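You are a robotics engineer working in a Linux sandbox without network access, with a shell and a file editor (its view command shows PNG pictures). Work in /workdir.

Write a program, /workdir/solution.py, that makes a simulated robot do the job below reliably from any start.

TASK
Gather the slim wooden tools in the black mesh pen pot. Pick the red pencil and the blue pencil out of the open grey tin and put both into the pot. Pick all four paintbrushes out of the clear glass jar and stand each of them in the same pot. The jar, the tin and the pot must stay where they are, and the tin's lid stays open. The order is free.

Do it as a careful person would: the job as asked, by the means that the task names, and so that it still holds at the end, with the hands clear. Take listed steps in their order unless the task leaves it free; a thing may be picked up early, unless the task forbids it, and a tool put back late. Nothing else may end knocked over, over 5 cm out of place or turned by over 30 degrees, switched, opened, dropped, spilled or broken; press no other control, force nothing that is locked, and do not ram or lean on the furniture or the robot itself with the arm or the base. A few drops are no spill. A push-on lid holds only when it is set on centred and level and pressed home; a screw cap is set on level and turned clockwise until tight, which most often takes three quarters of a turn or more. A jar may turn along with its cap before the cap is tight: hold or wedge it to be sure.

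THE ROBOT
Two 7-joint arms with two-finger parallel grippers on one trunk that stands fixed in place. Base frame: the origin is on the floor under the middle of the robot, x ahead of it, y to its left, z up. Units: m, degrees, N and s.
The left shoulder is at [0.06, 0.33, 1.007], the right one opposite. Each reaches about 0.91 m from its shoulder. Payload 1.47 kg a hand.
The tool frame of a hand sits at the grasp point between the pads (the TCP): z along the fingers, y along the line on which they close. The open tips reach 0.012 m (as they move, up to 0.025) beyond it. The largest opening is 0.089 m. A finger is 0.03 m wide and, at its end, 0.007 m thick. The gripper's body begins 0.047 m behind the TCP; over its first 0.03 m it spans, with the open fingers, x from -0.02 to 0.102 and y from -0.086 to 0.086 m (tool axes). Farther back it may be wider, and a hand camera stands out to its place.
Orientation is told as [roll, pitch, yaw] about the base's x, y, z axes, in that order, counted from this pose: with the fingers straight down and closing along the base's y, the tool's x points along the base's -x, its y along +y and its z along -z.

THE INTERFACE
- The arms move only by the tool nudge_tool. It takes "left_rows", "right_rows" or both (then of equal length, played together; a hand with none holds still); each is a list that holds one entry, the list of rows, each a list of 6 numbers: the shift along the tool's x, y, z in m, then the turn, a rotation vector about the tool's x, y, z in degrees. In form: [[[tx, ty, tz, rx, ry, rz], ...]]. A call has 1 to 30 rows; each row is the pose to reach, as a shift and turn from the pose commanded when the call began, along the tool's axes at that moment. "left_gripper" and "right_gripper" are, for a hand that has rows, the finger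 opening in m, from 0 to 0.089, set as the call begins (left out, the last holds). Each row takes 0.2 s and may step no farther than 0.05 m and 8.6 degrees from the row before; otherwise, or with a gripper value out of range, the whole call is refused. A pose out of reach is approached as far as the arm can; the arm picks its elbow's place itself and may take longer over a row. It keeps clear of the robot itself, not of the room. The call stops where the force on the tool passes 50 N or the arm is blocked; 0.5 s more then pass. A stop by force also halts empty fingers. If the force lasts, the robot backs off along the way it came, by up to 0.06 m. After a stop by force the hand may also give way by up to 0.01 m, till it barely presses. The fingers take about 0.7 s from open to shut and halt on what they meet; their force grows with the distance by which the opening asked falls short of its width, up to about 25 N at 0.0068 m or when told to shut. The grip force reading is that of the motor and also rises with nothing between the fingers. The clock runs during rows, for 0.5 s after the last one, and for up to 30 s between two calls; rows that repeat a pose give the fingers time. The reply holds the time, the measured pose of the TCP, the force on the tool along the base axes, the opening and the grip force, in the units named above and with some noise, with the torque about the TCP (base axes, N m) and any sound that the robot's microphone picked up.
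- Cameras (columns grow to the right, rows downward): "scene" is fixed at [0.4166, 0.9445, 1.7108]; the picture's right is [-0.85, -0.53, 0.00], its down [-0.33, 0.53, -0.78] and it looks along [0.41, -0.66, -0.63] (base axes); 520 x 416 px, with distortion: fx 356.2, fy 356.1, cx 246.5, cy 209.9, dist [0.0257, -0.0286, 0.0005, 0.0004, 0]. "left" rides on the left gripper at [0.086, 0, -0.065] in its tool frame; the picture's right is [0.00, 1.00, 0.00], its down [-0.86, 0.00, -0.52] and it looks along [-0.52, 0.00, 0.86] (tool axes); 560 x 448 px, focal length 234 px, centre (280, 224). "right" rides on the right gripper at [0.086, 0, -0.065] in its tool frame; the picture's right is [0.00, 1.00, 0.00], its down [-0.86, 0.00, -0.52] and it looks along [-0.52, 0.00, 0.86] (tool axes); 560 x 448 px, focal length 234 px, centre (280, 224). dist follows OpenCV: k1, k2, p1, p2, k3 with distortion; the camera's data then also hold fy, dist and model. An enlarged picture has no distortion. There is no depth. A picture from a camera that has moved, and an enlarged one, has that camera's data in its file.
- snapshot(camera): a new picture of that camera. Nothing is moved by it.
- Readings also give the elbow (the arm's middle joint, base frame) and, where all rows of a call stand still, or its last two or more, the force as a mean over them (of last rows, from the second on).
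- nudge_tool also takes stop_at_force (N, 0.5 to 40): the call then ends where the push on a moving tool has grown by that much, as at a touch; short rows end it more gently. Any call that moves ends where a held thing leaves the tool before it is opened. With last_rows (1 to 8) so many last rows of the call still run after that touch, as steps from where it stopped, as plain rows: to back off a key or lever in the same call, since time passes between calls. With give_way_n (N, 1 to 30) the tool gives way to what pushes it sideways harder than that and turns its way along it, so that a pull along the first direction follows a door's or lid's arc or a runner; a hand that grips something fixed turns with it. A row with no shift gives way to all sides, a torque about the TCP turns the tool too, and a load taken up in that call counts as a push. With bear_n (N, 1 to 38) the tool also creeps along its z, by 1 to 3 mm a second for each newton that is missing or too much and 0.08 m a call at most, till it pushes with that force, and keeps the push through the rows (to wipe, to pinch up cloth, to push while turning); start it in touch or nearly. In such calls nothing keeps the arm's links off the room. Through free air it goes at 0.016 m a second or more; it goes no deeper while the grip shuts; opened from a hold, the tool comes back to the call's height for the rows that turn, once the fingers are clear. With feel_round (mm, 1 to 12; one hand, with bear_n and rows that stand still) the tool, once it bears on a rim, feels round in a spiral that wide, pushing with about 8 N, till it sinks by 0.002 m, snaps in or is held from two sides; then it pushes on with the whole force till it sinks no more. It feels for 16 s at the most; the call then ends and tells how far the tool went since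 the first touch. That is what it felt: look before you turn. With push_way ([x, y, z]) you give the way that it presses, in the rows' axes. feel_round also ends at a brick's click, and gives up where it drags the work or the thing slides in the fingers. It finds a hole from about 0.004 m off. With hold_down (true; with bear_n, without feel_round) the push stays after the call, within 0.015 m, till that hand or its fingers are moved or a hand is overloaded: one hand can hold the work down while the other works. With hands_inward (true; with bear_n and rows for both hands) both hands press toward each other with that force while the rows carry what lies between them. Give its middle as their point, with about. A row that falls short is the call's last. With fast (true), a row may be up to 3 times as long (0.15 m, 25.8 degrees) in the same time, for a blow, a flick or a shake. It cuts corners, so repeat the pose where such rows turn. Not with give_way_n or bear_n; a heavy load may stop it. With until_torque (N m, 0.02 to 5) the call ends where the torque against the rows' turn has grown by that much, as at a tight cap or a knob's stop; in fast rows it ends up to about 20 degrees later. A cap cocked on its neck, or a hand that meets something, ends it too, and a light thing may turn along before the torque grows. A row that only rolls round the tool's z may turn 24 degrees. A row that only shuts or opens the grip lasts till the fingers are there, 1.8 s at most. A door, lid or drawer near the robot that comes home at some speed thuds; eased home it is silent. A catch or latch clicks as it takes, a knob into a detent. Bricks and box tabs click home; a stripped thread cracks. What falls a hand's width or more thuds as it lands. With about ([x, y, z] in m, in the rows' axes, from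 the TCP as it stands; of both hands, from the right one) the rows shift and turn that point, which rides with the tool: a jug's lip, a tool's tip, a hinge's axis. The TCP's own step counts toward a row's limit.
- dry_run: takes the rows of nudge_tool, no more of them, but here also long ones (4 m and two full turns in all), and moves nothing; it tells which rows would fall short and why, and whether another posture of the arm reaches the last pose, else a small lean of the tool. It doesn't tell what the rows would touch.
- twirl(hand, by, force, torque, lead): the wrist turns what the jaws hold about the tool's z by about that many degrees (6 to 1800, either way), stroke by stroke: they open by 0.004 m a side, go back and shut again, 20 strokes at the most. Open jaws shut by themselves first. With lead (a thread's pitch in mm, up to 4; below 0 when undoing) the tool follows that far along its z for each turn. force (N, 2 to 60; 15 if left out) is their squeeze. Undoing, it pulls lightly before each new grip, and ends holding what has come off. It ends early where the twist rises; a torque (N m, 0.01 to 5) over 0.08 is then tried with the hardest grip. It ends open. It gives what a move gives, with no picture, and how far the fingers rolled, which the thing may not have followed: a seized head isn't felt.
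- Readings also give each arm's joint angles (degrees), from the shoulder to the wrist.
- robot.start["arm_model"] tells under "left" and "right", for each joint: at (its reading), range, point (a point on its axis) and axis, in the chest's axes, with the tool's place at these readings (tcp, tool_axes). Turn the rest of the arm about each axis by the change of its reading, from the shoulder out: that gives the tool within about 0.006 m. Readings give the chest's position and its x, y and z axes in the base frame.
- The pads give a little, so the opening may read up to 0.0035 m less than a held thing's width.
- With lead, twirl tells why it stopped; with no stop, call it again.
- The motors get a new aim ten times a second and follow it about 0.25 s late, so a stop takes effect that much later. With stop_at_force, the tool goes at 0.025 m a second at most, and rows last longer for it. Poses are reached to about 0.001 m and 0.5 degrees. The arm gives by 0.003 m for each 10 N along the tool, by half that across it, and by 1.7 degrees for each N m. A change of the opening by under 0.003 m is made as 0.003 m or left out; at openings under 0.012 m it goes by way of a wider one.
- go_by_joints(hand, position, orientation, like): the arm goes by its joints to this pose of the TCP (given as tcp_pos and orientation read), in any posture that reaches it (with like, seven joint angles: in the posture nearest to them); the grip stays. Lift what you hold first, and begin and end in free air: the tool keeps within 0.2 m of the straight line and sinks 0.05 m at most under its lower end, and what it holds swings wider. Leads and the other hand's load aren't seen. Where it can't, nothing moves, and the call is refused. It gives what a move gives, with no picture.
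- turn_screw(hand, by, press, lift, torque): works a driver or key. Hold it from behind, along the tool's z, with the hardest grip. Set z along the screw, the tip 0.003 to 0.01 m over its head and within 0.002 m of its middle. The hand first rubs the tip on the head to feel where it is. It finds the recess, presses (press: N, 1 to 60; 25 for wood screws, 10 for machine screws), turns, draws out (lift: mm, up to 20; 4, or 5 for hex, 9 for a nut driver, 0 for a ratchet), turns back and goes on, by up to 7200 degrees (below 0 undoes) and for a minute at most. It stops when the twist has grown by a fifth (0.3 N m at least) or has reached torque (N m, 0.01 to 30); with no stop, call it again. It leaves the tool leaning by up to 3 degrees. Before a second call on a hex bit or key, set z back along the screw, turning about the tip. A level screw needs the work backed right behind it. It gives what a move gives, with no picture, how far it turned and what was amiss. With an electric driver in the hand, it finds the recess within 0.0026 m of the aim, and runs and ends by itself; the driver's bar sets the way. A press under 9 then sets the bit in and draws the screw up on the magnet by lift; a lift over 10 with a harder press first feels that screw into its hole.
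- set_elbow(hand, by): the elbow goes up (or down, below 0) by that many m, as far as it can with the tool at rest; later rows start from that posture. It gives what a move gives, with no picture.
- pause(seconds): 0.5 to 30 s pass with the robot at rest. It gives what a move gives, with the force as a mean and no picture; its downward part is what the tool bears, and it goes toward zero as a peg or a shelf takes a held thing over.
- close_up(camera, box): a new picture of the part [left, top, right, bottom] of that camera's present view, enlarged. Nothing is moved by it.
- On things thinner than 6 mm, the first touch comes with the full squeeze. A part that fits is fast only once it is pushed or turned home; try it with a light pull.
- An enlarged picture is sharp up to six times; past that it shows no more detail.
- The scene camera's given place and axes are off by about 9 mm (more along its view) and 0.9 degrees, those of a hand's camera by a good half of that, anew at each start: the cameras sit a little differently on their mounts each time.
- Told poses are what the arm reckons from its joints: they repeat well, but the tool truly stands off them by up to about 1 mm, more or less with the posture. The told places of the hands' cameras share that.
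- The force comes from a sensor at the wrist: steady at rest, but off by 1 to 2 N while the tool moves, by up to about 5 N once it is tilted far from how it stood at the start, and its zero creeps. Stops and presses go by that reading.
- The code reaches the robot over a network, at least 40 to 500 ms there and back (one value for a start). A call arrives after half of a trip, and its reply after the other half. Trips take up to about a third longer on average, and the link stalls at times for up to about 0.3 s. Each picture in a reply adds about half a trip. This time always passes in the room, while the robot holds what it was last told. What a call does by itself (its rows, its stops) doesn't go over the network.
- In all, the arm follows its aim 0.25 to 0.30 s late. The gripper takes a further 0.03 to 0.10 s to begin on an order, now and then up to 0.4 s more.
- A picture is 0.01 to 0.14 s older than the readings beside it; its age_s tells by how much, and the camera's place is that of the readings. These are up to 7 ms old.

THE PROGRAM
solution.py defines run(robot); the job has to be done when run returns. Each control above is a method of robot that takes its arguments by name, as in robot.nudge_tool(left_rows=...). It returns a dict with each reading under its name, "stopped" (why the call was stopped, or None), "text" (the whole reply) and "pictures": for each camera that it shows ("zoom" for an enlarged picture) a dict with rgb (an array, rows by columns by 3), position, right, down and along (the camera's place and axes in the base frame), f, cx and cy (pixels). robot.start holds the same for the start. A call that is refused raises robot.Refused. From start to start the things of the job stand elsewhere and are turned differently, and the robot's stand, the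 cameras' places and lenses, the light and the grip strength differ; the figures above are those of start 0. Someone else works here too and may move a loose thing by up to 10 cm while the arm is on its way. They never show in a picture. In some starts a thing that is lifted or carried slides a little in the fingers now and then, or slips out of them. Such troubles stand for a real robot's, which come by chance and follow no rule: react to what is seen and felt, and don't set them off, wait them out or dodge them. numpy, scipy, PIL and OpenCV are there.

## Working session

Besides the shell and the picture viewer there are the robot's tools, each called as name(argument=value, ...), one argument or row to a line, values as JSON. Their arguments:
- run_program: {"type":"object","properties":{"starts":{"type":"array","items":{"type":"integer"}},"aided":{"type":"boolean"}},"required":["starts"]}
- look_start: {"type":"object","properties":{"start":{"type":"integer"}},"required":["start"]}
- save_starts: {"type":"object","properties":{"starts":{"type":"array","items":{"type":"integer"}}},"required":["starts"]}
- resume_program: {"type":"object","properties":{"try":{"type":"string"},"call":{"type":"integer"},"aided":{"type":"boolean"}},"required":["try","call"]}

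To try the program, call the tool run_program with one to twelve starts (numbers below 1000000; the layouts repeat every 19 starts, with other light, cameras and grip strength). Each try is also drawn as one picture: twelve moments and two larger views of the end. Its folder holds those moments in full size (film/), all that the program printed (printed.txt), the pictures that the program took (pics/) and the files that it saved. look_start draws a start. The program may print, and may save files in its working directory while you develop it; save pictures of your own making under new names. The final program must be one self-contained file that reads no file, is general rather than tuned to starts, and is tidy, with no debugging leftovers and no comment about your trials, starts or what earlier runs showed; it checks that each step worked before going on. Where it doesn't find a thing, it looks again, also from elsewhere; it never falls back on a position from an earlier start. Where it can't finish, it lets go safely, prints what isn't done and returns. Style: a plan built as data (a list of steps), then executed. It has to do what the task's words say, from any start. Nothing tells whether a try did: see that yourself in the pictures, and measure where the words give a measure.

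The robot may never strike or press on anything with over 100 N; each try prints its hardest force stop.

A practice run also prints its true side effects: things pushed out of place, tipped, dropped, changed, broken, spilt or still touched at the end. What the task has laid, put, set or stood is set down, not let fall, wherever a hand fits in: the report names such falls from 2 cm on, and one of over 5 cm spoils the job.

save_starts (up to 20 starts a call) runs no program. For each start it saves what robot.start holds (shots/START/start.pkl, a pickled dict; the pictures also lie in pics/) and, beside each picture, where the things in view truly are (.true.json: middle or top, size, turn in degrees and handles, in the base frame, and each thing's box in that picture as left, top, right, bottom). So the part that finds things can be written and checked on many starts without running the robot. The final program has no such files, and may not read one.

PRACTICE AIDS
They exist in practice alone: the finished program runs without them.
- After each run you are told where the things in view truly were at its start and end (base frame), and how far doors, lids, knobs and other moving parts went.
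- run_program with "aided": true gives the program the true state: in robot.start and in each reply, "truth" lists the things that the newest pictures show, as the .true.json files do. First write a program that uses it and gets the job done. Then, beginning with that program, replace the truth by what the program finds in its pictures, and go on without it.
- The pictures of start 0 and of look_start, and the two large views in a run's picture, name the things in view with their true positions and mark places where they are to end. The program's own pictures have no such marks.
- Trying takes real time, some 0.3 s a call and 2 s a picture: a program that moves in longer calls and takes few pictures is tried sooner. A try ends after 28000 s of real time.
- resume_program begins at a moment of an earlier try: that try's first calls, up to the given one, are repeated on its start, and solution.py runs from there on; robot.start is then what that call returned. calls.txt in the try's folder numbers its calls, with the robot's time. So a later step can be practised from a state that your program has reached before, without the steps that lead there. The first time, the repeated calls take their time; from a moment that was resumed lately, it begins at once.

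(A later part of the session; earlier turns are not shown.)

```bash
cd /workdir && cat src/70_job.py
```

```text
# ---------------------------------------------------------------- the job

HIGHEST_TABLE = 0.82
SURVEY = [(0.52, 0.20, 0, 0, 150), (0.60, 0.16, 0, 0, 90), (0.62, 0.24, 0, 25, 0),   # x, y, heading, tilt, spin
          (0.58, 0.20, 0, 0, -90), (0.50, 0.27, -80, 40, 0)]
RIM_CLEAR_ENOUGH, TIN_CLEAR_ENOUGH = 0.2, 0.5
ELSEWHERE = np.array([[0.03, 0.0, 0], [0.03, -0.24, 0], [0.22, -0.10, 0], [0.03, -0.52, 0], [0.22, -0.38, 0], [0.08, 0.22, 0]])
TRIES = 5


def outline(base, radius, height):
    return np.vstack([ring(base, radius / 2, 8), ring(base + UP * height, radius, 8)])


def sorts(*kinds):
    return [(kind, colour) for kind in kinds for colour in kind.colours]


class Job:
    """The robot's two hands and what it knows of the table."""

    def __init__(self, robot):
        self.hands = left, right = Hand(robot, "left"), Hand(robot, "right")
        left.other, right.other = right, left
        self.world = World(table=HIGHEST_TABLE)
        self.surveyed = False
        self.lost = None      # a tool as it last was in a hand, until it is seen again
        self.setbacks = 0     # in the present step
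        self.tried = []       # the grasp poses of the present step
        self.failed_placings = 0   # with the present grip
        self.way_back = None  # where a held tool that is in a vessel is clear of it

    # ---- looking

    def nearer_hand(self, point):
        return min(self.hands, key=lambda hand: length(hand.kinematics.shoulder - point))

    def park(self, hand):
        goal = pointing([0.42, 0.45 * hand.side, 1.17], -60 * hand.side, 15)
        if length(goal[:3, 3] - hand.pose[:3, 3]) > 0.01:
            hand.travel(self.world, goal)

    def bring(self, hand, goal, *onward):
        """Takes a hand to the goal, and the other one away if it is in the way there or of the poses after it."""
        poses = [goal, *onward]
        crowded = hand.room_from_other(poses, hand.kinematics.postures(poses)[0]).min() < MARGIN
        if crowded or not hand.try_travel(self.world, goal):
            self.park(hand.other)
            hand.travel(self.world, goal)

    def post(self, hand):
        """Has a hand watch the pot from the side, out of the other hand's way."""
        target = self.world.pot + UP * 0.15
        azimuth, sight = watch_azimuth(hand, self.world), target - hand.camera[:3, 3]
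        if hand.held or hand.faces(target) and 0.36 < length(sight) < 0.5 and angle_between(sight * [1, 1, 0], level(azimuth)) < 18:
            return
        if not hand.other.held:
            self.park(hand.other)
        if not hand.go_and_see(self.world, target, azimuth, 32, 0.40):
            raise Trouble(f"the {hand.name} hand finds no place to watch the pot from")

    def look(self, hand, target, points, elevation, sides):
        """Enlarged pictures of the points from several sides, and from other sides after each setback."""
        self.post(hand.other)
        bearing, pictures = azimuth_of(target - hand.kinematics.shoulder) + (0, 20, -20)[self.setbacks % 3], []
        for side in sides:
            if hand.go_and_see(self.world, target, bearing - side * hand.side, elevation, 0.32):
                pictures.append(hand.picture(points))
        if len(pictures) < 2:
            raise Trouble(f"the {hand.name} hand finds no places to look from")
        return pictures + ([hand.other.picture(points)] if hand.other.faces(target) else [])

    def unexplained(self, pictures):
        """The pictures less what the tin hides and what the known tools account for."""
        log("looked", pictures)
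        for stick in self.world.sticks:
            pictures = [p.apart_from(stick) for p in pictures]
        return [behind_tin(p, self.world.tin) for p in pictures]

    def not_there(self, name):
        self.surveyed = False
        return Trouble(f"the {name} is not where it was")

    def look_into(self, hand, name, score, radius):
        """Finds the pot or the jar anew: its base, and the pictures of it."""
        base = getattr(self.world, name)
        for _ in range(2):
            pictures = self.look(hand, base + UP * 0.14, outline(base, radius, TALLEST - 0.02), 45, (60, 15, -30))
            found, clarity = find_vessel(pictures, score, self.world.table, around(base, 0.11), 0.003)
            log("vessel", score, found, clarity)
            if clarity < RIM_CLEAR_ENOUGH:
                raise self.not_there(name)
            base, moved = found, length(found - base)
            if moved < 0.035:
                break
        return base, pictures

    def look_at_pot(self, hand):
        base, pictures = self.look_into(hand, "pot", pot_score, 0.10)
        self.world = replace(self.world.without(*self.world.potted), pot=base)
        found = find_sticks(self.unexplained(pictures), column(base, 0.11, 0.03, 0.22), sorts(PENCIL, BRUSH))
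        log("sticks", "pot", found)
        self.world = self.world.plus(*filter(self.world.in_pot, found))

    def look_at_jar(self):
        base, pictures = self.look_into(self.nearer_hand(self.world.jar), "jar", jar_score, 0.08)
        self.world = replace(self.world.without(*filter(self.world.in_jar, self.world.sticks)), jar=base)
        found = find_sticks(self.unexplained(pictures), column(base, 0.065, 0.02, 0.24), sorts(BRUSH))
        log("sticks", "jar", found)
        self.world = self.world.plus(*filter(self.world.in_jar, found))

    def look_at_tin(self):
        world, centre = self.world, self.world.tin[:3, 3]
        pictures = self.look(self.nearer_hand(centre), centre, outline(centre, 0.15, 0.06), 66, (65, -65))
        tin, clarity = refine_tin(pictures, world.tin, 0.009)
        log("vessel", refine_tin, tin[:3, 3], clarity)
        if clarity < TIN_CLEAR_ENOUGH:
            raise self.not_there("tin")
        self.world = replace(world.without(*[s for s in world.sticks if world.over_tin(s.middle)]), tin=tin)
        floor = plan_grid(world.floor(centre) + PENCIL.radius, 0.001, around(centre, 0.11)).reshape(-1, 3)
        found = find_sticks(self.unexplained(pictures), floor, sorts(PENCIL), UP)
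        log("sticks", "tin", found)
        self.world = self.world.plus(*[s for s in found if self.world.over_tin(s.middle)])

    def look_around(self, points, wanted):
        """Looks for loose tools that lie or lean anywhere among these points."""
        base = np.r_[points.mean(0)[:2], self.world.table]
        pictures = self.look(self.nearer_hand(base), base, points, 62, (60, 0, -60))
        space = column(base, length((points - base)[:, :2]).max(), 0.004, 0.14, 0.0025)
        found = find_sticks(self.unexplained(pictures), space, wanted)
        log("sticks", "around", found)
        return list(filter(self.world.astray, found))

    def search(self, kind, colours, place):
        """Looks for a stray tool around a place: from afar for any painted shaft, then from close by for the tool."""
        shafts = [(PENCIL, colour) for colour in dict.fromkeys(colours)]
        for shaft in self.look_around(ring(np.r_[place[:2], self.world.table], 0.24, 8), shafts):
            for stick in self.look_around(shaft.at(np.array([-0.07, 0.24])), [(kind, shaft.colour)]):
                self.world, self.lost = self.world.plus(stick), stick
                return

    def survey(self):
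        """Finds the table and the three vessels, and what is in the jar and the pot."""
        pictures, elsewhere = [], 0.03 * (self.setbacks % 3)
        for hand in self.hands:
            self.park(hand.other)
            for x, y, heading, tilt, spin in SURVEY:
                spot = [x - elsewhere, (y + elsewhere) * hand.side, 1.16 + elsewhere]
                hand.travel(self.world, pointing(spot, heading * hand.side, tilt, spin * hand.side))
                pictures.append(hand.picture())
        table = calibrate(self.hands, pictures)
        for hand in self.hands:
            hand.cast = colour_cast([p for p in pictures if p.hand is hand], table)
        pot, pot_clarity = find_vessel(pictures, pot_score, table, BENCH, 0.005)
        jar, jar_clarity = find_bunch(pictures, table)
        tin, tin_clarity = find_tin(pictures, table)
        log("survey", table, pot, pot_clarity, jar, jar_clarity, tin, tin_clarity)
        if pot_clarity < 0.1 or jar_clarity < 0.03 or tin_clarity < 0.25:
            raise Trouble("the pot, the jar and the tin are not all seen")
        self.world, self.surveyed = World(table, pot, jar, tin), True
        self.look_at_jar()
        self.look_at_pot(self.nearer_hand(pot))

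    # ---- taking a tool

    def aim_at(self, grasp):
        """Makes sure by the hand's own picture that the stick has not been moved; returns the grasp, corrected."""
        world, hand, stick, sideways = self.world, grasp.hand, grasp.stick, grasp.pose[:3, 1]
        pictures = [behind_tin(hand.picture(stick.at(line(0, stick.kind.length, 0.05))), world.tin)]
        seen = align_stick(pictures, stick, 0.002, np.cross(sideways, stick.axis))
        grip = (grasp.pose[:3, 3] - stick.foot) @ stick.axis
        off = (seen.at(grip) - stick.at(grip)) @ sideways
        log("aim", seen, off, 0)
        if seen.score > 0.3 and abs(off) < 0.005:
            return replace(grasp, pose=shifted(grasp.pose, off * sideways))
        if world.in_jar(stick):   # seen from its end a brush shows poorly, but the jar's rim then shows well
            base, clarity = find_vessel(pictures, jar_score, world.table, around(world.jar, 0.03), 0.002)
            log("vessel", jar_score, base, clarity)
            if clarity > RIM_CLEAR_ENOUGH and length(base - world.jar) < 0.006:
                return grasp
        raise Trouble(f"the {stick.name} has been moved")

    def take(self, sticks):
        """Grips the handiest of these sticks and draws it clear; returns the hand."""
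        grasp = best_grasp(self.hands, self.world, sticks, self.tried)
        if grasp is None:
            raise Trouble(f"there is no way to take the {sticks[0].name}")
        log("grasp", grasp)
        hand, stick, lift = grasp.hand, grasp.stick, way_out(self.world, grasp.stick)
        self.tried.append(grasp.pose)
        self.post(hand.other)
        self.bring(hand, grasp.back(APPROACH), grasp.pose, shifted(grasp.pose, lift))
        self.aim_at(grasp)
        hand.go_straight(grasp.back(0.05), opening=WIDE)
        grasp = self.aim_at(grasp)
        if lies_flat(self.world, stick):
            hand.go_straight(grasp.back(0.005), 0.01, stop_at_force=6)
            hand.play(straight([hand.aim, grasp.back(-0.005)], 0.0007), stop_at_force=3)
            hand.aim = hand.pose
            hand.play([shifted(hand.aim, -0.0005 * UP)] * 2)
        else:
            hand.go_straight(grasp.pose, 0.01, stop_at_force=6)
        hand.set_opening(0.0)
        if not 1.1 * stick.kind.radius < hand.opening < 2.6 * stick.kind.radius:
            raise Trouble(f"the fingers did not close on the {stick.name} alone")
        hand.held, self.world, self.failed_placings = grasp.held, self.world.without(stick), 0
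        self.way_back = shifted(hand.aim, lift)
        hand.go_straight(self.way_back, 0.015)
        self.way_back = None
        return hand

    # ---- standing it in the pot

    def check_load(self, hand, slide):
        """Measures where the pot stands and how the held stick lies in the fingers."""
        world, load = self.world, hand.held.moved(hand.pose)
        points = np.vstack([outline(world.pot, 0.07, POT_HEIGHT), ring(load.top, 0.03, 4), ring(load.foot, 0.05, 4)])
        pictures = [behind_tin(eye.picture(points), world.tin) for eye in (hand.other, hand)]
        base, clarity = find_vessel(pictures, pot_score, world.table, around(world.pot, 0.11), 0.003)
        held = fit_in_hand(pictures[:1], hand, slide)
        log("load", hand, held, base, clarity)
        if clarity < RIM_CLEAR_ENOUGH / 2 or held.score < CLEAR_ENOUGH:
            raise Trouble("the pot and the held tool are not both seen")
        self.world, hand.held = world.with_pot_at(base), held

    def place(self, hand):
        """Lowers the held stick into the pot until it stands there, and lets go."""
        places = slots(self.world, hand.held)[6 * self.failed_placings:]
        planned = next(placings(hand, self.world, hand.held, places), None)
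        if planned is None:
            raise Trouble(f"there is no way to stand the {hand.held.name} in the pot")
        log("placing", planned)
        pot = self.world.pot
        self.bring(hand, planned.over_rim(HOVER), planned.pose, planned.back(RETREAT))
        self.post(hand.other)
        self.way_back = hand.aim
        for slide, lower_to in ((0.05, lambda reach: reach.over_rim(0.012)), (0.015, lambda reach: reach.pose)):
            self.check_load(hand, slide)
            if length(self.world.pot - pot) > 0.012 or length(hand.held.foot - planned.held.foot) > 0.025:
                raise Trouble("the pot or the held tool has moved")
            goal = lower_to(planned.corrected(hand.held, self.world.pot - pot))
            hand.play(straight([hand.aim, goal], 0.01) + [goal], stop_at_force=4)
            if hand.opening < EMPTY:
                raise Trouble(f"the {hand.held.name} slipped out")
        self.check_load(hand, 0.0)
        stick = hand.held.moved(hand.pose)
        if not self.world.in_pot(stick) or stick.foot[2] > self.world.table + POT_FLOOR + 0.018:
            raise Trouble(f"the {stick.name} did not go down into the pot")
        self.let_go(hand)
        self.look_at_pot(hand)

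    def let_go(self, hand):
        """Opens the fingers and draws them straight back."""
        if hand.held:
            self.lost, hand.held = hand.held.moved(hand.pose), None
        self.way_back = None
        hand.set_opening(LOOSE)
        if hand.pose[2, 3] < self.world.table + TALLEST:
            hand.play(straight([hand.aim, shifted(hand.aim, -RETREAT * hand.aim[:3, 2])], 0.015), stop_at_force=10)

    def lay_down(self, hand):
        """Lays the held stick on the table, from where it can be taken anew."""
        self.park(hand.other)
        for goal in layings(hand, self.world)[:5]:
            above = shifted(goal, 0.05 * UP)
            if hand.try_travel(self.world, above):
                hand.play(straight([above, goal], 0.005), stop_at_force=4)
                self.let_go(hand)
                return
        raise Trouble(f"there is no place to lay the {hand.held.name} down")

    # ---- the steps

    def fetch(self, kind, colours, count, left):
        """Takes the next tool of the kind, unless enough are in the pot and no more than `left` outside it."""
        source = self.world.tin[:3, 3] if kind is PENCIL else self.world.jar
        self.world = self.world.without(*filter(self.world.astray, self.world.outside(kind, colours)))
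        self.look_at_tin() if kind is PENCIL else self.look_at_jar()
        if self.gathered(kind, colours, count, left):
            return None
        if sum(s.kind is kind for s in self.world.sticks) < kind.count:
            if self.lost:
                self.search(kind, [self.lost.colour], self.lost.middle)
            if not self.world.outside(kind, colours):
                self.search(kind, colours, source + ELSEWHERE[self.setbacks % len(ELSEWHERE)] * [1, np.sign(source[1]), 1])
        outside = self.world.outside(kind, colours)
        if not outside:
            raise Trouble("it is not seen")
        hand, self.lost = self.take(list(filter(self.world.astray, outside)) or outside), None
        return hand

    def gathered(self, kind, colours, count, left):
        potted = [s for s in self.world.potted if s.kind is kind and s.colour in colours]
        return len(potted) >= count and len(self.world.outside(kind, colours)) <= left

    def gather(self, kind, colours, count, left):
        """Sees to it that this many tools of the kind and colours stand in the pot, and at most `left` are outside."""
        hand = next((hand for hand in self.hands if hand.held), None)
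        if hand and (self.failed_placings >= 3 or not self.surveyed):
            self.lay_down(hand)
            hand = None
        if not self.surveyed:
            self.survey()
        elif self.setbacks:
            self.look_at_pot(hand.other if hand else self.nearer_hand(self.world.pot))
        hand = hand or self.fetch(kind, colours, count, left)
        if hand:
            self.place(hand)
        if not self.gathered(kind, colours, count, left):
            raise Trouble("it is not seen standing in the pot")
        self.lost = None

    def recover(self):
        """After a setback, brings the hands out into free air; a tool that is still held stays held."""
        self.setbacks += 1
        for hand in self.hands:
            if hand.held and hand.opening > EMPTY:
                self.failed_placings += 1
                if self.way_back is not None:
                    hand.play(straight([hand.aim, self.way_back], 0.015), stop_at_force=10)
                    self.way_back = None
            elif hand.held or hand.opening < LOOSE - 0.003:
                self.let_go(hand)

    def withdraw(self):
        """Leaves both hands empty and clear of the things."""
        for hand in self.hands:
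            if hand.held:
                self.lay_down(hand)
        for hand in self.hands[::(-1) ** self.setbacks]:
            self.park(hand)


PLAN = [
    ("find the pot, the jar and the tin", Job.survey, ()),
    ("put the blue pencil into the pot", Job.gather, (PENCIL, ["blue"], 1, 0)),
    ("put the red pencil into the pot", Job.gather, (PENCIL, ["red"], 1, 0)),
    *[(f"stand paintbrush {n} of 4 in the pot", Job.gather, (BRUSH, BRUSH.colours, n, 4 - n)) for n in (1, 2, 3, 4)],
    ("take the hands away", Job.withdraw, ()),
]


def run(robot):
    job = Job(robot)
    for title, action, arguments in PLAN:
        log("step", title, job)
        job.setbacks, job.tried = 0, []
        while job.setbacks < TRIES:
            try:
                action(job, *arguments)
                break
            except (Trouble, robot.Refused) as trouble:
                log("TROUBLE", trouble)
                reason = str(trouble)
                job.recover()
        else:
            print(f"Not done: {title}: {reason}")
```

```bash
cd /workdir && cat src/50_find.py src/55_sticks.py
```

```text
# ---------------------------------------------------------------- finding the pot, the jar and the tin

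def climb(score, start, steps, halvings=4):
    """The parameters near the start that score best; score takes many sets at once."""
    best, steps = np.array(start, float), np.array(steps, float)
    moves = np.array(list(itertools.product((0, -1, 1), repeat=len(best))))
    for _ in range(6 * halvings):
        values = score(best + moves * steps)
        i = values.argmax()
        best = best + moves[i] * steps
        if i == 0:
            steps, halvings = steps / 2, halvings - 1
            if halvings == 0:
                break
    return best, values[i]


def average(pictures, points, measure, least=1.0):
    """Mean of a measure over sets of points in all the pictures that show them.

    A set that is shown less than `least` times over counts as nothing for the rest."""
    shown = np.array([p.shows(points) for p in pictures])
    total = (np.array([measure(p) for p in pictures]) * shown).sum((0, -1))
    return total / np.maximum(shown.sum((0, -1)), least * points.shape[-2])


def rim_score(pictures, bases, radius, height, margin):
    """How well a dark ring shows at the top of a vessel standing on each base."""
    inner, rim, outer = (bases[:, None] + ring(UP * height, r, 32) for r in radius + np.array([-margin, 0, margin]))

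    def ridge(p):
        dark = p.maps["dark"]
        return p.sample(dark, rim) - (p.sample(dark, inner) + p.sample(dark, outer)) / 2
    return average(pictures, rim, ridge)


def pot_score(pictures, bases):
    bottom = bases[:, None] + np.vstack([ring(UP * POT_FLOOR, r, 8) for r in (0.015, 0.032)])
    plain = average(pictures, bottom, lambda p: p.sample(p.maps["grey"], bottom))
    return rim_score(pictures, bases, POT_RADIUS - 0.0005, POT_HEIGHT - 0.005, 0.007) * (0.4 + 0.6 * plain)


def jar_score(pictures, bases):
    return rim_score(pictures, bases, JAR_RADIUS - 0.0015, JAR_HEIGHT - 0.001, 0.005)


def around(centre, reach):
    return (centre[0] - reach, centre[0] + reach), (centre[1] - reach, centre[1] + reach)


def find_vessel(pictures, score, table, area, cell):
    """The base of the round vessel that scores best in the area, and its score."""
    bases = plan_grid(table, cell, area).reshape(-1, 3)
    values = np.concatenate([score(pictures, part) for part in np.array_split(bases, len(bases) // 4000 + 1)])
    lift = np.array([[1.0, 0, 0], [0, 1.0, 0]])
    base, value = climb(lambda xy: score(pictures, xy @ lift + UP * table), bases[values.argmax(), :2], [cell / 2] * 2, 3)
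    return np.r_[base, table], value


def find_bunch(pictures, table):
    """Roughly where coloured handles stand at the height of the jar's upper half, and how clearly."""
    layers = []
    for height in np.arange(0.07, 0.16, 0.01):
        points = plan_grid(table + height, 0.004)[:, :, None]
        layers.append(sum(average(pictures, points, lambda p: p.sample(p.maps[colour], points), 3) ** 2
                          for colour in ("red", "blue")))
    votes = ndimage.gaussian_filter(np.mean(layers, 0), 3)
    return plan_grid(table, 0.004)[np.unravel_index(votes.argmax(), votes.shape)], votes.max()


def tin_poses(values, table):
    poses = np.tile(np.eye(4), (len(values), 1, 1))
    poses[:, :3, :3] = Rotation.from_euler("z", values[:, 2:], degrees=True).as_matrix()
    poses[:, :2, 3], poses[:, 2, 3] = values[:, :2], table
    return poses


def rectangle(depth, width):
    return lattice([-depth / 2, depth / 2], [-width / 2, width / 2], [0.0]).reshape(4, 3)[[0, 1, 3, 2, 0]]


def tin_edges():
    """Points on the rim and on the lid's outline, and the edges' directions there."""
    rim = rectangle(TIN_DEPTH, TIN_WIDTH)
    lid = carry(lid_pose(np.eye(4)), rectangle(LID_DEPTH, LID_WIDTH)[:, ::-1])
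    pairs = [pair for outline in (rim + UP * TIN_HEIGHT, lid) for pair in zip(outline, outline[1:])]
    return (np.vstack([np.linspace(a, b, 12)[1:-1] for a, b in pairs]),
            np.vstack([np.tile(unit(b - a), (10, 1)) for a, b in pairs]))


def sideways(picture, points, directions):
    """Pixels of points on lines, and the picture's step for one metre across those lines."""
    pixels, depth = picture.project(points)
    run = picture.project(points + 0.005 * directions)[0] - pixels
    return pixels, unit(run[..., ::-1] * [1, -1] + 1e-9) * (picture.f / depth)[..., None]


def tin_edge_score(pictures, poses, blur):
    points, directions = tin_edges()
    points, directions = placed(poses, balls(points, 0))[..., :3], directions @ poses[:, :3, :3].transpose(0, 2, 1)

    def contrast(p):
        pixels, step = sideways(p, points, directions)
        left, middle, right = (pick(p.logs, pixels + k * blur * step) for k in (-1, 0, 1))
        return np.tanh(length(left - middle)) + np.tanh(length(right - middle)) + np.tanh(length(left - right))
    return average(pictures, points, contrast) / 3


def tin_bulk_score(pictures, poses):
    """Grey on the tin's rim and lid, and no grey around its open sides."""
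    edges = tin_edges()[0]
    rim, lid = edges[:40:3], edges[40::3]
    body = np.vstack([part + 0.15 * (part.mean(0) - part) for part in (rim, lid)])
    beside = np.vstack([edges[:20:2], edges[30:40:2]]) * [1.4, 1.3, 1]
    body, beside = (placed(poses, balls(points, 0))[..., :3] for points in (body, beside))
    return (average(pictures, body, lambda p: p.sample(p.maps["grey"], body))
            - 0.5 * average(pictures, beside, lambda p: p.sample(p.maps["grey"], beside)))


def refine_tin(pictures, tin, reach):
    """The tin's pose near the given one that fits its edges best, and its score."""
    table, values = tin[2, 3], np.r_[tin[:2, 3], azimuth_of(tin[:3, 0])]
    near = values + lattice(*[np.linspace(-r, r, 7) for r in (reach, reach, 400 * reach)]).reshape(-1, 3)
    values = near[tin_edge_score(pictures, tin_poses(near, table), reach / 3).argmax()]
    for blur in (0.003, 0.0015):
        values, score = climb(lambda v: tin_edge_score(pictures, tin_poses(v, table), blur), values, [blur, blur, 1], 3)
    return tin_poses(values[None], table)[0], score


def find_tin(pictures, table):
    """The tin's pose anywhere on the bench, and its score."""
    spots = plan_grid(table + TIN_HEIGHT, 0.02).reshape(-1, 1, 3)
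    patches = spots + ring(0 * UP, 0.04, 8)
    spots = spots[average(pictures, patches, lambda p: p.sample(p.maps["grey"], patches), 2) > 0.75, 0, :2]
    if not len(spots):
        return None, 0.0
    values = np.array([[*spot, yaw] for spot in spots for yaw in range(-180, 180, 15)])
    bulk = np.concatenate([tin_bulk_score(pictures, tin_poses(part, table))
                           for part in np.array_split(values, len(values) // 3000 + 1)])
    found = []
    for start in values[np.argsort(-bulk)[:3]]:
        rough, _ = climb(lambda v: tin_bulk_score(pictures, tin_poses(v, table)), start, [0.01, 0.01, 8], 2)
        tin, score = refine_tin(pictures, tin_poses(rough[None], table)[0], 0.015)
        found.append((tin, score * tin_bulk_score(pictures, tin[None])[0]))
    return max(found, key=lambda pair: pair[1])


def behind_tin(picture, tin):
    """The same picture, knowing what the tin's walls and lid hide."""
    walls = [(tin @ frame(middle + UP * TIN_HEIGHT / 2, UP, middle), [half, TIN_HEIGHT / 2])
             for middle, half in itertools.chain(*[[(np.array([k * TIN_DEPTH / 2, 0, 0]), TIN_WIDTH / 2),
                                                    (np.array([0, k * TIN_WIDTH / 2, 0]), TIN_DEPTH / 2)] for k in (-1, 1)])]
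    lid = lid_pose(tin) @ frame([LID_THICKNESS, 0, 0], UP, [1, 0, 0]), [LID_WIDTH / 2, LID_DEPTH / 2]
    rest, rays = copy.copy(picture), picture.coarse_rays()
    rest.free_depth = picture.free_depth
    for plate, half in walls + [lid]:
        T = np.linalg.inv(plate) @ picture.camera
        sight = rays @ T[:3, :3].T
        depth = -T[2, 3] / (sight[..., 2] + 1e-12)
        hit = (depth > 0) & (np.abs(T[:2, 3] + depth[..., None] * sight[..., :2]) < half).all(-1)
        rest.free_depth = np.where(hit, np.minimum(rest.free_depth, depth + 0.003), rest.free_depth)
    return rest
# ---------------------------------------------------------------- finding pencils and brushes

CLEAR_ENOUGH = 0.4


def stripe_score(pictures, material, stations, radii, feet, axes):
    """How well a stripe of a material shows at these stations on each line, from 0 to 1."""
    radius = radii[:, None]
    points = feet[:, None] + stations[:, None] * axes[:, None]
    total, weight = 0.0, 0.0
    for p in pictures:
        pixels, step = sideways(p, points, axes[:, None])
        edge = radius + 0.001 + 1.5 * p.range / p.f
        left, right, *inside = (pick(p.maps[material], pixels + step * offset)
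                                for offset in (-edge, edge, -0.6 * radius, 0.0, 0.6 * radius))
        ridge = np.mean(inside, 0) - 0.4 * np.minimum(left, right) - 0.3 * (left + right)   # it may have one neighbour
        side_on = length(np.cross(unit(points - p.camera[:3, 3]), axes[:, None]))
        share = p.shows(points) * side_on * radii / radii.sum()
        total, weight = total + (ridge * share).sum(1), weight + share.sum(1)
    return total / np.maximum(weight, 0.3 * min(len(pictures), 3))


def paint_score(pictures, kind, colour, feet, axes):
    stations = np.linspace(kind.paint[0] + 0.004, kind.paint[1] - 0.004, 24)
    return stripe_score(pictures, colour, stations, np.interp(stations, *kind.profile), feet, axes)


def head_score(pictures, feet, axes):
    material, begin, end = BRUSH.mark
    return stripe_score(pictures, material, np.linspace(begin + 0.002, end - 0.002, 6), np.linspace(0.0035, 0.002, 6), feet, axes)


def stick_score(pictures, kind, colour, feet, axes):
    """The shafts of pencils and brushes are much alike, and run together in a bunch; the heads stand apart."""
    paint = paint_score(pictures, kind, colour, feet, axes)
    return paint + 0.4 * head_score(pictures, feet, axes) if kind is BRUSH else paint


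def slide_into_place(pictures, stick, reach, either_way):
    """The stick moved along its own line to where its ends are seen, and how well they fit."""
    kind, cell = stick.kind, 0.001
    marks = np.arange(-reach - 0.02, kind.length + reach + 0.02, cell)
    points = stick.at(marks)[:, None]

    def profile(material):
        def ridge(p):
            pixels, step = sideways(p, points, stick.axis)
            left, middle, right = (pick(p.maps[material], pixels + step * k * 0.007) for k in (-1, 0, 1))
            return middle - np.minimum(left, right) - 0.3
        return average(pictures, points, ridge, 0.5 * len(pictures))

    own = np.arange(-0.02, kind.length + 0.02, cell)
    painted = (own > kind.paint[0]) & (own < kind.paint[1])
    material, begin, end = kind.mark
    templates = [(profile(stick.colour), np.where(painted, np.interp(own, *kind.profile) / kind.radius, -1.0)),
                 (profile(material), 2.0 * ((own > begin) & (own < end)))]
    fits = [sum(np.correlate(seen, template[::way], "valid") for seen, template in templates)
            for way in ((1, -1) if either_way else (1,))]
    way, shift = np.unravel_index(np.argmax(fits), np.shape(fits))
    return replace(stick, foot=stick.at(shift * cell - reach + way * kind.length), axis=stick.axis * (1 - 2 * way))


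def align_stick(pictures, stick, step, within=None):
    """The stick moved sideways onto the shaft that the pictures show, square to `within` if that is given."""
    ways = np.array(across(stick.axis) if within is None else [unit(np.cross(within, stick.axis))])
    neck = stick.at(stick.kind.paint[1])

    def lines(values):
        feet = stick.foot + values[:, :len(ways)] @ ways
        return feet, unit(neck + values[:, len(ways):] @ ways - feet)
    best, score = climb(lambda v: stick_score(pictures, stick.kind, stick.colour, *lines(v)),
                        np.zeros(2 * len(ways)), np.full(2 * len(ways), step), 3)
    (foot,), (axis,) = lines(best[None])
    return replace(stick, foot=foot, axis=axis, score=score)


def fit_stick(pictures, stick, within=None, reach=0.02, either_way=False):
    """The stick near this one that the pictures show best."""
    for step in (0.002, 0.001):
        stick = align_stick(pictures, slide_into_place(pictures, stick, reach, either_way), step, within)
    return stick


def fit_in_hand(pictures, hand, slide):
    """How the stick now lies between the pads, in the tool frame; it may have swung there, and slid this far."""
    held, pads = hand.held, UP * (fingertip(hand.opening) - 0.008)
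    grip = (pads - held.foot) @ held.axis
    swings, depths = lattice(np.arange(-60, 60.1, 1.0), np.arange(-0.016, 0.0161, 0.002), [0]).reshape(-1, 3).T[:2]
    axes = Rotation.from_rotvec(np.outer(swings, [0, 1, 0]), degrees=True).apply(held.axis)
    feet = held.at(grip) + np.outer(depths, UP) - grip * axes
    feet, axes = carry(hand.pose, feet), axes @ hand.pose[:3, :3].T
    best = (paint_score(pictures, held.kind, held.colour, feet, axes) - 0.002 * np.abs(swings)).argmax()
    stick = fit_stick(pictures, replace(held, foot=feet[best], axis=axes[best]), hand.pose[:3, 1], slide)
    return stick.moved(np.linalg.inv(hand.pose))


def likely_lines(points, weights, count):
    """Lines through many of the points, as (a point, direction); the best first."""
    chance = np.random.default_rng(0)
    for _ in range(count):
        if len(points) < 12:
            return
        some = chance.permutation(len(points))[:1500]
        a, b = points[chance.choice(some, (2, 600))]
        apart = length(b - a) > 0.03
        if not apart.any():
            return
        a, ways = a[apart], unit((b - a)[apart])
        offsets = points[some] - a[:, None]
        along = np.einsum("lpi,li->lp", offsets, ways)
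        near = ((offsets ** 2).sum(-1) - along ** 2 < 0.004 ** 2) & (np.abs(along) < 0.15)
        best = (near @ weights[some]).argmax()
        members = points[some][near[best]]
        centre = members.mean(0)
        way = np.linalg.svd(members - centre, full_matrices=False)[2][0]
        yield centre, way
        rest = (length(np.cross(points - centre, way)) > 0.007) | (length(points - centre) > 0.15)
        points, weights = points[rest], weights[rest]


def cloud(pictures, space, material):
    """The points of a space at which the pictures agree best that there is this material, and their votes."""
    seen = np.array([p.sample(p.maps[material], space) for p in pictures])
    some = seen.sum(0) > 0.6 * min(2, len(pictures))
    space, seen = space[some], seen[:, some]
    shown = np.array([p.shows(space) for p in pictures])
    votes = (seen * shown).sum(0) / np.maximum(shown.sum(0), min(2, len(pictures)))
    likely = votes > max(0.45, np.sort(votes)[-4000:].min(initial=1))
    return space[likely], votes[likely]


def brush_guesses(pictures, colour, handles, heads):
    """Brushes on the best of many lines from a cloud of handle points to a cloud of bristle points."""
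    if not len(handles[0]) or not len(heads[0]):
        return []
    chance = np.random.default_rng(0)
    low, high = (points[chance.choice(len(points), 30000, p=votes ** 6 / (votes ** 6).sum())]
                 for points, votes in (handles, heads))
    apart = np.flatnonzero(np.abs(length(high - low) - 0.13) < 0.06)[:1500]
    if not len(apart):
        return []
    axes = unit(high[apart] - low[apart])
    feet = high[apart] - np.mean(BRUSH.mark[1:]) * axes
    best = np.argsort(-stick_score(pictures, BRUSH, colour, feet, axes))[:2]
    return [Stick(BRUSH, colour, feet[i], axes[i]) for i in best]


def convincing(pictures, stick):
    feet, axes = stick.foot[None], stick.axis[None]
    paint, head = paint_score(pictures, stick.kind, stick.colour, feet, axes)[0], head_score(pictures, feet, axes)[0]
    log("fit", stick, paint, head)
    return paint > CLEAR_ENOUGH and (stick.kind is PENCIL or head > 0.25)


def likely_sticks(pictures, space, kind, colour, within):
    """Sticks of this kind and colour that the pictures show in a space; several may be the same one."""
    points, votes = shafts = cloud(pictures, space, colour)
    if kind is BRUSH:
        guesses = brush_guesses(pictures, colour, shafts, cloud(pictures, space, "bristle"))
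        fits = [fit_stick(pictures, guess, within) for guess in guesses]
    else:
        fits = [fit_stick(pictures, Stick(kind, colour, centre - way * kind.length / 2, way), within, 0.09, True)
                for centre, way in likely_lines(points, votes ** 3, 2)]
    return [stick for stick in fits if convincing(pictures, stick)]


def find_sticks(pictures, space, wanted, within=None):
    """Up to one stick for each wanted (kind, colour) in a space; each claims its pixels, the brushes first."""
    found = []
    for kind in (BRUSH, PENCIL):
        colours = [colour for sort, colour in wanted if sort is kind]
        while fits := [stick for colour in dict.fromkeys(colours)
                       for stick in likely_sticks(pictures, space, kind, colour, within)]:
            best = max(fits, key=lambda stick: stick.score)
            found.append(best)
            colours.remove(best.colour)
            pictures = [p.apart_from(best) for p in pictures]
    return found


def column(base, radius, low, high, cell=0.002):
    """Points that fill an upright cylinder."""
    span = np.arange(-radius, radius, cell)
    points = lattice(span, span, np.arange(low, high, 2 * cell)).reshape(-1, 3)
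    return base + points[length(points[:, :2]) < radius]
```

```bash
cd /workdir && cat src/60_choose.py; cat dev/t_nr.py; cat dev/lg.sh dev/sum.sh dev/ed.py dev/build.sh
```

```text
# ---------------------------------------------------------------- choosing how to take a tool and how to stand it in the pot

PAD_WIDTH, PAD_SHORT = 0.032, 0.001        # the pads end this far short of the tips
WIDE, SHUT, LOOSE = 0.015, 0.008, 0.022   # finger openings: round a tool, on it, and to let it go
EMPTY = 0.002                             # shut fingers that read less than this hold nothing
APPROACH, RETREAT, HOVER = 0.13, 0.09, 0.05


@dataclass(frozen=True, eq=False)
class Reach:
    """A pose for a hand, with the stick as it then is in the room and in the tool frame."""
    hand: Hand
    pose: np.ndarray
    posture: np.ndarray
    stick: Stick
    held: Stick
    cost: float

    def back(self, distance):
        """The pose this far back along the fingers."""
        return shifted(self.pose, -distance * self.pose[:3, 2])

    def corrected(self, held, shift):
        """The same for a stick that lies otherwise in the hand and a place that has shifted."""
        T = shifted(self.pose, shift) @ hold_frame(self.held) @ np.linalg.inv(hold_frame(held))
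        return replace(self, pose=T, stick=held.moved(T), held=held)

    def over_rim(self, height):
        """The pose drawn out along the stick until its foot is this high over the pot's rim."""
        return shifted(self.pose, self.stick.axis / self.stick.axis[2] * (POT_HEIGHT - POT_FLOOR + height))


def lack(have, want):
    return np.maximum(0, want - have)


def hold_frame(held):
    return frame(held.foot, [0, 1, 0], held.axis)


def all_round(stick, held, step):
    """The tool poses, all round the stick's axis, in which it lies in the hand as `held` does."""
    rolls = np.array([pose(0 * UP, turn(UP, roll)) for roll in range(0, 360, step)])
    return frame(stick.foot, across(stick.axis)[0], stick.axis) @ rolls @ np.linalg.inv(hold_frame(held))


def swept(shape, way, distances):
    """The balls of a shape at each of these distances along a way."""
    return np.vstack([shape + np.r_[distance * way, 0] for distance in distances])


def crowding(world, shapes, give):
    """What it costs to take up this room. Vessels are kept clear of; loose tools may yield by `give`."""
    vessels = replace(world, sticks=()).room(shapes, table=False)
    tools = World(sticks=world.sticks).room(shapes, table=False)
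    cost = 300 * lack(vessels, 0.008) + 300 * lack(tools, 0.004) + 500 * lack(tools, 0.0)
    return np.where((vessels > 0.002) & (tools > -give), cost, np.inf)


def pinching(world, poses):
    """What it costs that other sticks come near the space between the open pads, where they would be gripped too."""
    if not world.sticks:
        return np.zeros(len(poses))
    others = placed(np.linalg.inv(poses), np.vstack([stick.balls() for stick in world.sticks]))[..., :3]
    gap = box_distance(others - UP * (fingertip(SHUT) - 0.035), [PAD_WIDTH / 2, WIDE / 2, 0.035]).min(1)
    return np.where(gap > 0.0015, 1500 * lack(gap, 0.007), np.inf)


def easiest(hand, world, poses, costs, count):
    """Of the cheapest poses, those that the arm reaches: (cost, index, posture), the best first."""
    facing = poses[:, :3, 2] @ unit((poses[0, :3, 3] - hand.kinematics.shoulder) * [1, 1, 0] - 0.4 * UP)
    chosen = np.argsort(costs - 2 * facing)[:count]
    postures, strain = hand.kinematics.postures(poses[chosen])
    arm = world.room(arm_balls(hand.kinematics, postures)[:, 7:])
    total = costs[chosen] + strain + np.where(arm > 0.01, 50 * lack(arm, 0.04), np.inf)
    return [(total[i], chosen[i], postures[i]) for i in np.argsort(total) if np.isfinite(total[i])]


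def holds(stick, bites):
    """Ways for a stick to lie between the pads, with the tips this far past its axis: (held stick, cost)."""
    grips = stick.kind.grips
    for grip, slant, bite, way in itertools.product(grips, (-12, 0, 12, 24, 36), bites, (1, -1)):
        sin, cos = np.sin(np.radians(slant)), np.cos(np.radians(slant))
        axis = np.array([way * cos, 0, -sin])
        depth = fingertip(SHUT) - (bite - PAD_WIDTH / 2 * abs(sin)) / cos
        contact = (bite - PAD_SHORT) / max(abs(sin) * cos, 0.01)
        cost = 400 * lack(contact, 0.022) + 250 * lack(bite, 0.012) + 25 * abs(grip - grips[0]) + (way < 0)
        yield replace(stick, foot=depth * UP - grip * axis, axis=axis), cost


def lowest_point(poses):
    """The height of the lowest part of an open hand at each pose."""
    tips = balls(lattice([-PAD_WIDTH / 2, PAD_WIDTH / 2], [-WIDE / 2 - 0.007, WIDE / 2 + 0.007], [fingertip(WIDE)]), 0.0)
    return (placed(poses, np.vstack([tips, hand_balls(WIDE)])) @ [0, 0, 1, -1]).min(1)


def lies_flat(world, stick):
    return stick.at(stick.kind.grips[0])[2] - world.floor(stick.middle) < 0.009


def way_out(world, stick):
    """The shift that takes a stick clear of everything around it."""
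    way = stick.axis * np.sign(stick.axis[2]) if world.in_jar(stick) or world.in_pot(stick) else UP
    distances = np.arange(0.05, 0.27, 0.01)
    clear = world.without(stick).room(placed([pose(d * way, np.eye(3)) for d in distances], stick.balls())) > MARGIN
    return way * distances[np.flatnonzero(np.r_[True, ~clear[:-1]])[-1]]


def grasps(hands, world, stick):
    """Ways to take a stick, the best first."""
    around, options = world.without(stick).near(stick.at(stick.kind.grips[0]), 0.22), []
    open_hand = swept(hand_balls(WIDE), -UP, (0, 0.035))
    floor, flat = world.floor(stick.middle), lies_flat(world, stick)
    for held, cost in holds(stick, [stick.kind.radius] if flat else [0.005, 0.007, 0.010, 0.014]):
        poses = all_round(stick, held, 2 if flat else 6)
        height = lowest_point(poses) - floor
        fits = (poses[:, 2, 2] < 0.1) & (height > 0.002)
        if flat:
            fits = (poses[:, 2, 2] < 0) & (np.abs(poses[:, 2, 1]) < 0.16)
            poses[:, 2, 3] -= height
        if fits.any():
            poses = poses[fits]
            costs = (cost + flat * 25 * np.abs(poses[:, 2, 1]) + pinching(around, poses)
                     + crowding(around, placed(poses, open_hand), 0.004))
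            options += [(T, held, c) for T, c in zip(poses, costs) if np.isfinite(c)]
    if not options:
        return []
    poses, helds, costs = zip(*options)
    found = [Reach(hand, poses[i], posture, stick, helds[i], cost + 3 * lack(hand.side * stick.foot[1], 0.1))
             for hand in hands
             for cost, i, posture in easiest(hand, world, np.array(poses), np.array(costs), 250)]
    return sorted(found, key=lambda reach: reach.cost)


def slots(world, stick):
    """The best places for a stick in the pot, leaning so that it has little left to settle: (stick, cost)."""
    feet = world.pot + UP * (POT_FLOOR + 0.003) + np.vstack([ring(0 * UP, 0.026, 16), ring(0 * UP, 0.013, 8)])
    mouths = world.pot + UP * POT_HEIGHT + ring(0 * UP, 0.025, 24)
    places = [replace(stick, foot=foot, axis=unit(mouth - foot)) for foot in feet for mouth in mouths
              if length((mouth - foot)[:2]) > 0.022]
    shapes = np.array([np.vstack([s.balls(), balls(s.at(np.arange(0.16, 0.36, 0.006)), 0.004)]) for s in places])
    axes = np.array([s.axis for s in places])
    away = unit(axes[:, :2]) @ unit(world.pot[:2])
    costs = 25 * (axes[:, 2] - axes[:, 2].min()) + 1.5 * (1 - away) + crowding(replace(world, pot=None), shapes, 0.008)
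    return [(places[i], costs[i]) for i in np.argsort(costs)[:70] if np.isfinite(costs[i])]


def placings(hand, world, held, places):
    """Ways for a hand to stand the stick that it holds in one of these places, the best first."""
    shape = np.vstack([swept(hand_balls(LOOSE), -UP, (0, 0.035)), swept(hand_balls(SHUT), held.axis, (0.025, 0.05))])
    around = world.near(world.pot + UP * 0.15, 0.22)
    sight = level(watch_azimuth(hand.other, world))
    options = []
    for place, cost in places:
        poses = all_round(place, held, 15)
        poses = poses[(poses[:, 2, 2] < 0.0) & (np.abs(poses[:, :3, 1] @ sight) > 0.45)]
        if len(poses):
            costs = cost + crowding(around, placed(poses, shape), 0.002) + 3 * lack(np.abs(poses[:, :3, 1] @ sight), 0.75)
            options += [(T, place, c) for T, c in zip(poses, costs) if np.isfinite(c)]
    if not options:
        return
    poses, sticks, costs = zip(*options)
    for cost, i, posture in easiest(hand, world, np.array(poses), np.array(costs), 200)[:40]:
        reach = Reach(hand, poses[i], posture, sticks[i], held, cost)
        if hand.can_go(reach, reach.over_rim(HOVER)) and hand.can_go(reach, reach.back(RETREAT)):
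            yield reach


def layings(hand, world):
    """Poses in which a hand lays the stick that it holds on the free table between jar and tin, the best first."""
    way = unit(world.tin[:3, 3] - world.jar)
    spots = [spot + aside * np.cross(way, UP) for spot in line(world.jar, world.tin[:3, 3], 0.04) for aside in (-0.05, 0, 0.05)]
    sticks = [replace(hand.held, foot=spot + 0.006 * UP - axis * hand.held.kind.length / 2, axis=axis)
              for spot in spots for axis in (way, -way)]
    poses = np.vstack([all_round(stick, hand.held, 15) for stick in sticks])
    poses = poses[poses[:, 2, 2] < -0.5]
    poses[:, 2, 3] += lack(lowest_point(poses), world.table + 0.002)
    costs = 200 * lack(world.room(placed(poses, hand.shape()), table=False), 0.04) + 10 * np.abs(poses[:, 2, 1])
    return [poses[i] for _, i, _ in easiest(hand, world, poses, costs, 100)]


def watch_azimuth(hand, world):
    """Which way a hand looks at the pot from its own side of the robot, past the tin's lid."""
    for aside in (65, 55, 45, 35):
        azimuth = azimuth_of(world.pot) - aside * hand.side
        sight = line(world.pot + UP * POT_HEIGHT, world.pot + UP * 0.36 - 0.34 * level(azimuth), 0.005)
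        if tin_distance(sight, world.tin).min() > 0.025:
            break
    return azimuth


def best_grasp(hands, world, sticks, tried):
    """The best way to take one of these sticks that also lets the hand stand it in the pot, or None.

    Poses like those that were tried in vain cost more."""
    def repeats(grasp):
        return sum(length(step_between(T, grasp.pose) / np.repeat([0.01, 20], 3)) < 1 for T in tried)

    candidates = [replace(g, cost=g.cost + 2 * repeats(g)) for stick in sticks for g in grasps(hands, world, stick)]
    candidates.sort(key=lambda g: g.cost)
    places, ends, best = slots(world, sticks[0]), {}, (np.inf, None)
    for grasp in candidates:
        if len(ends) >= 10 and best[1]:
            break
        key = (grasp.hand, *grasp.held.axis.round(2))
        if key not in ends:
            ends[key] = next((p.cost for p in placings(grasp.hand, world.without(grasp.stick), grasp.held, places)), np.inf)
        if (grasp.cost + ends[key] < best[0] and grasp.hand.can_go(grasp, grasp.back(APPROACH))
                and grasp.hand.can_go(grasp, shifted(grasp.pose, way_out(world, grasp.stick)))):
            best = grasp.cost + ends[key], grasp
    return best[1]
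exec(open('/workdir/dev/rl.py').read())
exec(open('/workdir/dev/t_g.py').read().split("if __name__")[0].split('\n',1)[1])
d=sys.argv[1]; r=Run(d); k=int(d.split('start')[1])%19; hands={h.name:h for h in mkhands(k)}
for e in r.events:
    if e['what']=='noroute':
        w=World(e['table'],e['pot'],e['jar'],e['tin'],tuple(st(t) for t in e['known']))
        for n,(aim,q,op,held) in e['hands'].items():
            h=hands[n]; h.aim=h.pose=aim; h.posture=q; h.opening=op; h.held=held and st(held)
        h=hands[e['hand']]; goal=e['goal']
        (q,),(s,)=h.kinematics.postures([goal])
        print('pic',e['pic'],h.name,'from',mm(h.pose[:3,3]),np.degrees(h.posture).round(),'to',mm(goal[:3,3]),np.degrees(q).round(),'strain %.1f'%s,'held',bool(h.held),'other',mm(h.other.pose[:3,3]))
        print(' room',h.room(w,[h.aim,goal],np.array([h.posture,q])),'other',h.room_from_other([h.aim,goal],np.array([h.posture,q])))
        for above in (POT_HEIGHT + 0.005 if h.held else TALLEST - MARGIN, 0.0):
            oa=replace(w,table=w.table+above)
            outs,ins=(list(itertools.islice(h.leads(w,oa,*end),6)) for end in ((h.aim,h.posture),(goal,q)))
            print(' above',above,'outs',[mm(p[-1][:3,3]) for p,_ in outs],'ins',[mm(p[-1][:3,3]) for p,_ in ins])
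            for (a,qa),(b,qb) in itertools.product(outs[::5],ins[::5]):
                sw=line(qa[-1],qb[-1],.05); T=list(h.kinematics.forward(sw)[0])
                print('   swing room %.3f other %.3f'%(h.room(oa,T,sw).min(),h.room_from_other(T,sw).min()),'leads other %.3f %.3f'%(h.room_from_other(a,qa).min(),h.room_from_other(b,qb).min()))
        print(' route',h.route(w,goal,q) is not None)
#!/bin/bash
# compact log
sed -e 's/the commanded pose.*//; s/the force on the tool changed by as much as was asked/FORCE/; s/pot\[[0-9, -]*804\] //' "$@" | cut -c1-260
#!/bin/bash
# summary of runs: troubles and durations
for d in "$@"; do echo "## $d $(tail -1 $d/log.txt)"; grep -nE 'TROUBLE|^== |left the tool' $d/log.txt | awk '/== /{s=$0;next}{if(s)print s; s=""; print}' | dev/lg.sh | cut -c1-170; done
def sub(f,a,b):
    f='/workdir/src/'+f if not f.startswith('dev') else '/workdir/'+f
    s=open(f).read(); assert s.count(a)==1,(f,s.count(a),a); open(f,'w').write(s.replace(a,b))
#!/bin/bash
# dev build (with logging) or "final" build
cd /workdir
join(){ for f in "$@"; do cat $f; printf '\n\n'; done; }
if [ "$1" = final ]; then
  join src/*.py | grep -vE '^\s*log\(' | python3 -c "
import sys,re
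s=sys.stdin.read(); s=re.sub(r'\n{4,}','\n\n\n',s); print(s.rstrip())" > solution.py
else
  join src/00_head.py dev/devlog.py $(ls src/*.py | tail -n +2) dev/devtail.py > solution.py
fi
python3 -m py_compile solution.py && wc -l solution.py
```

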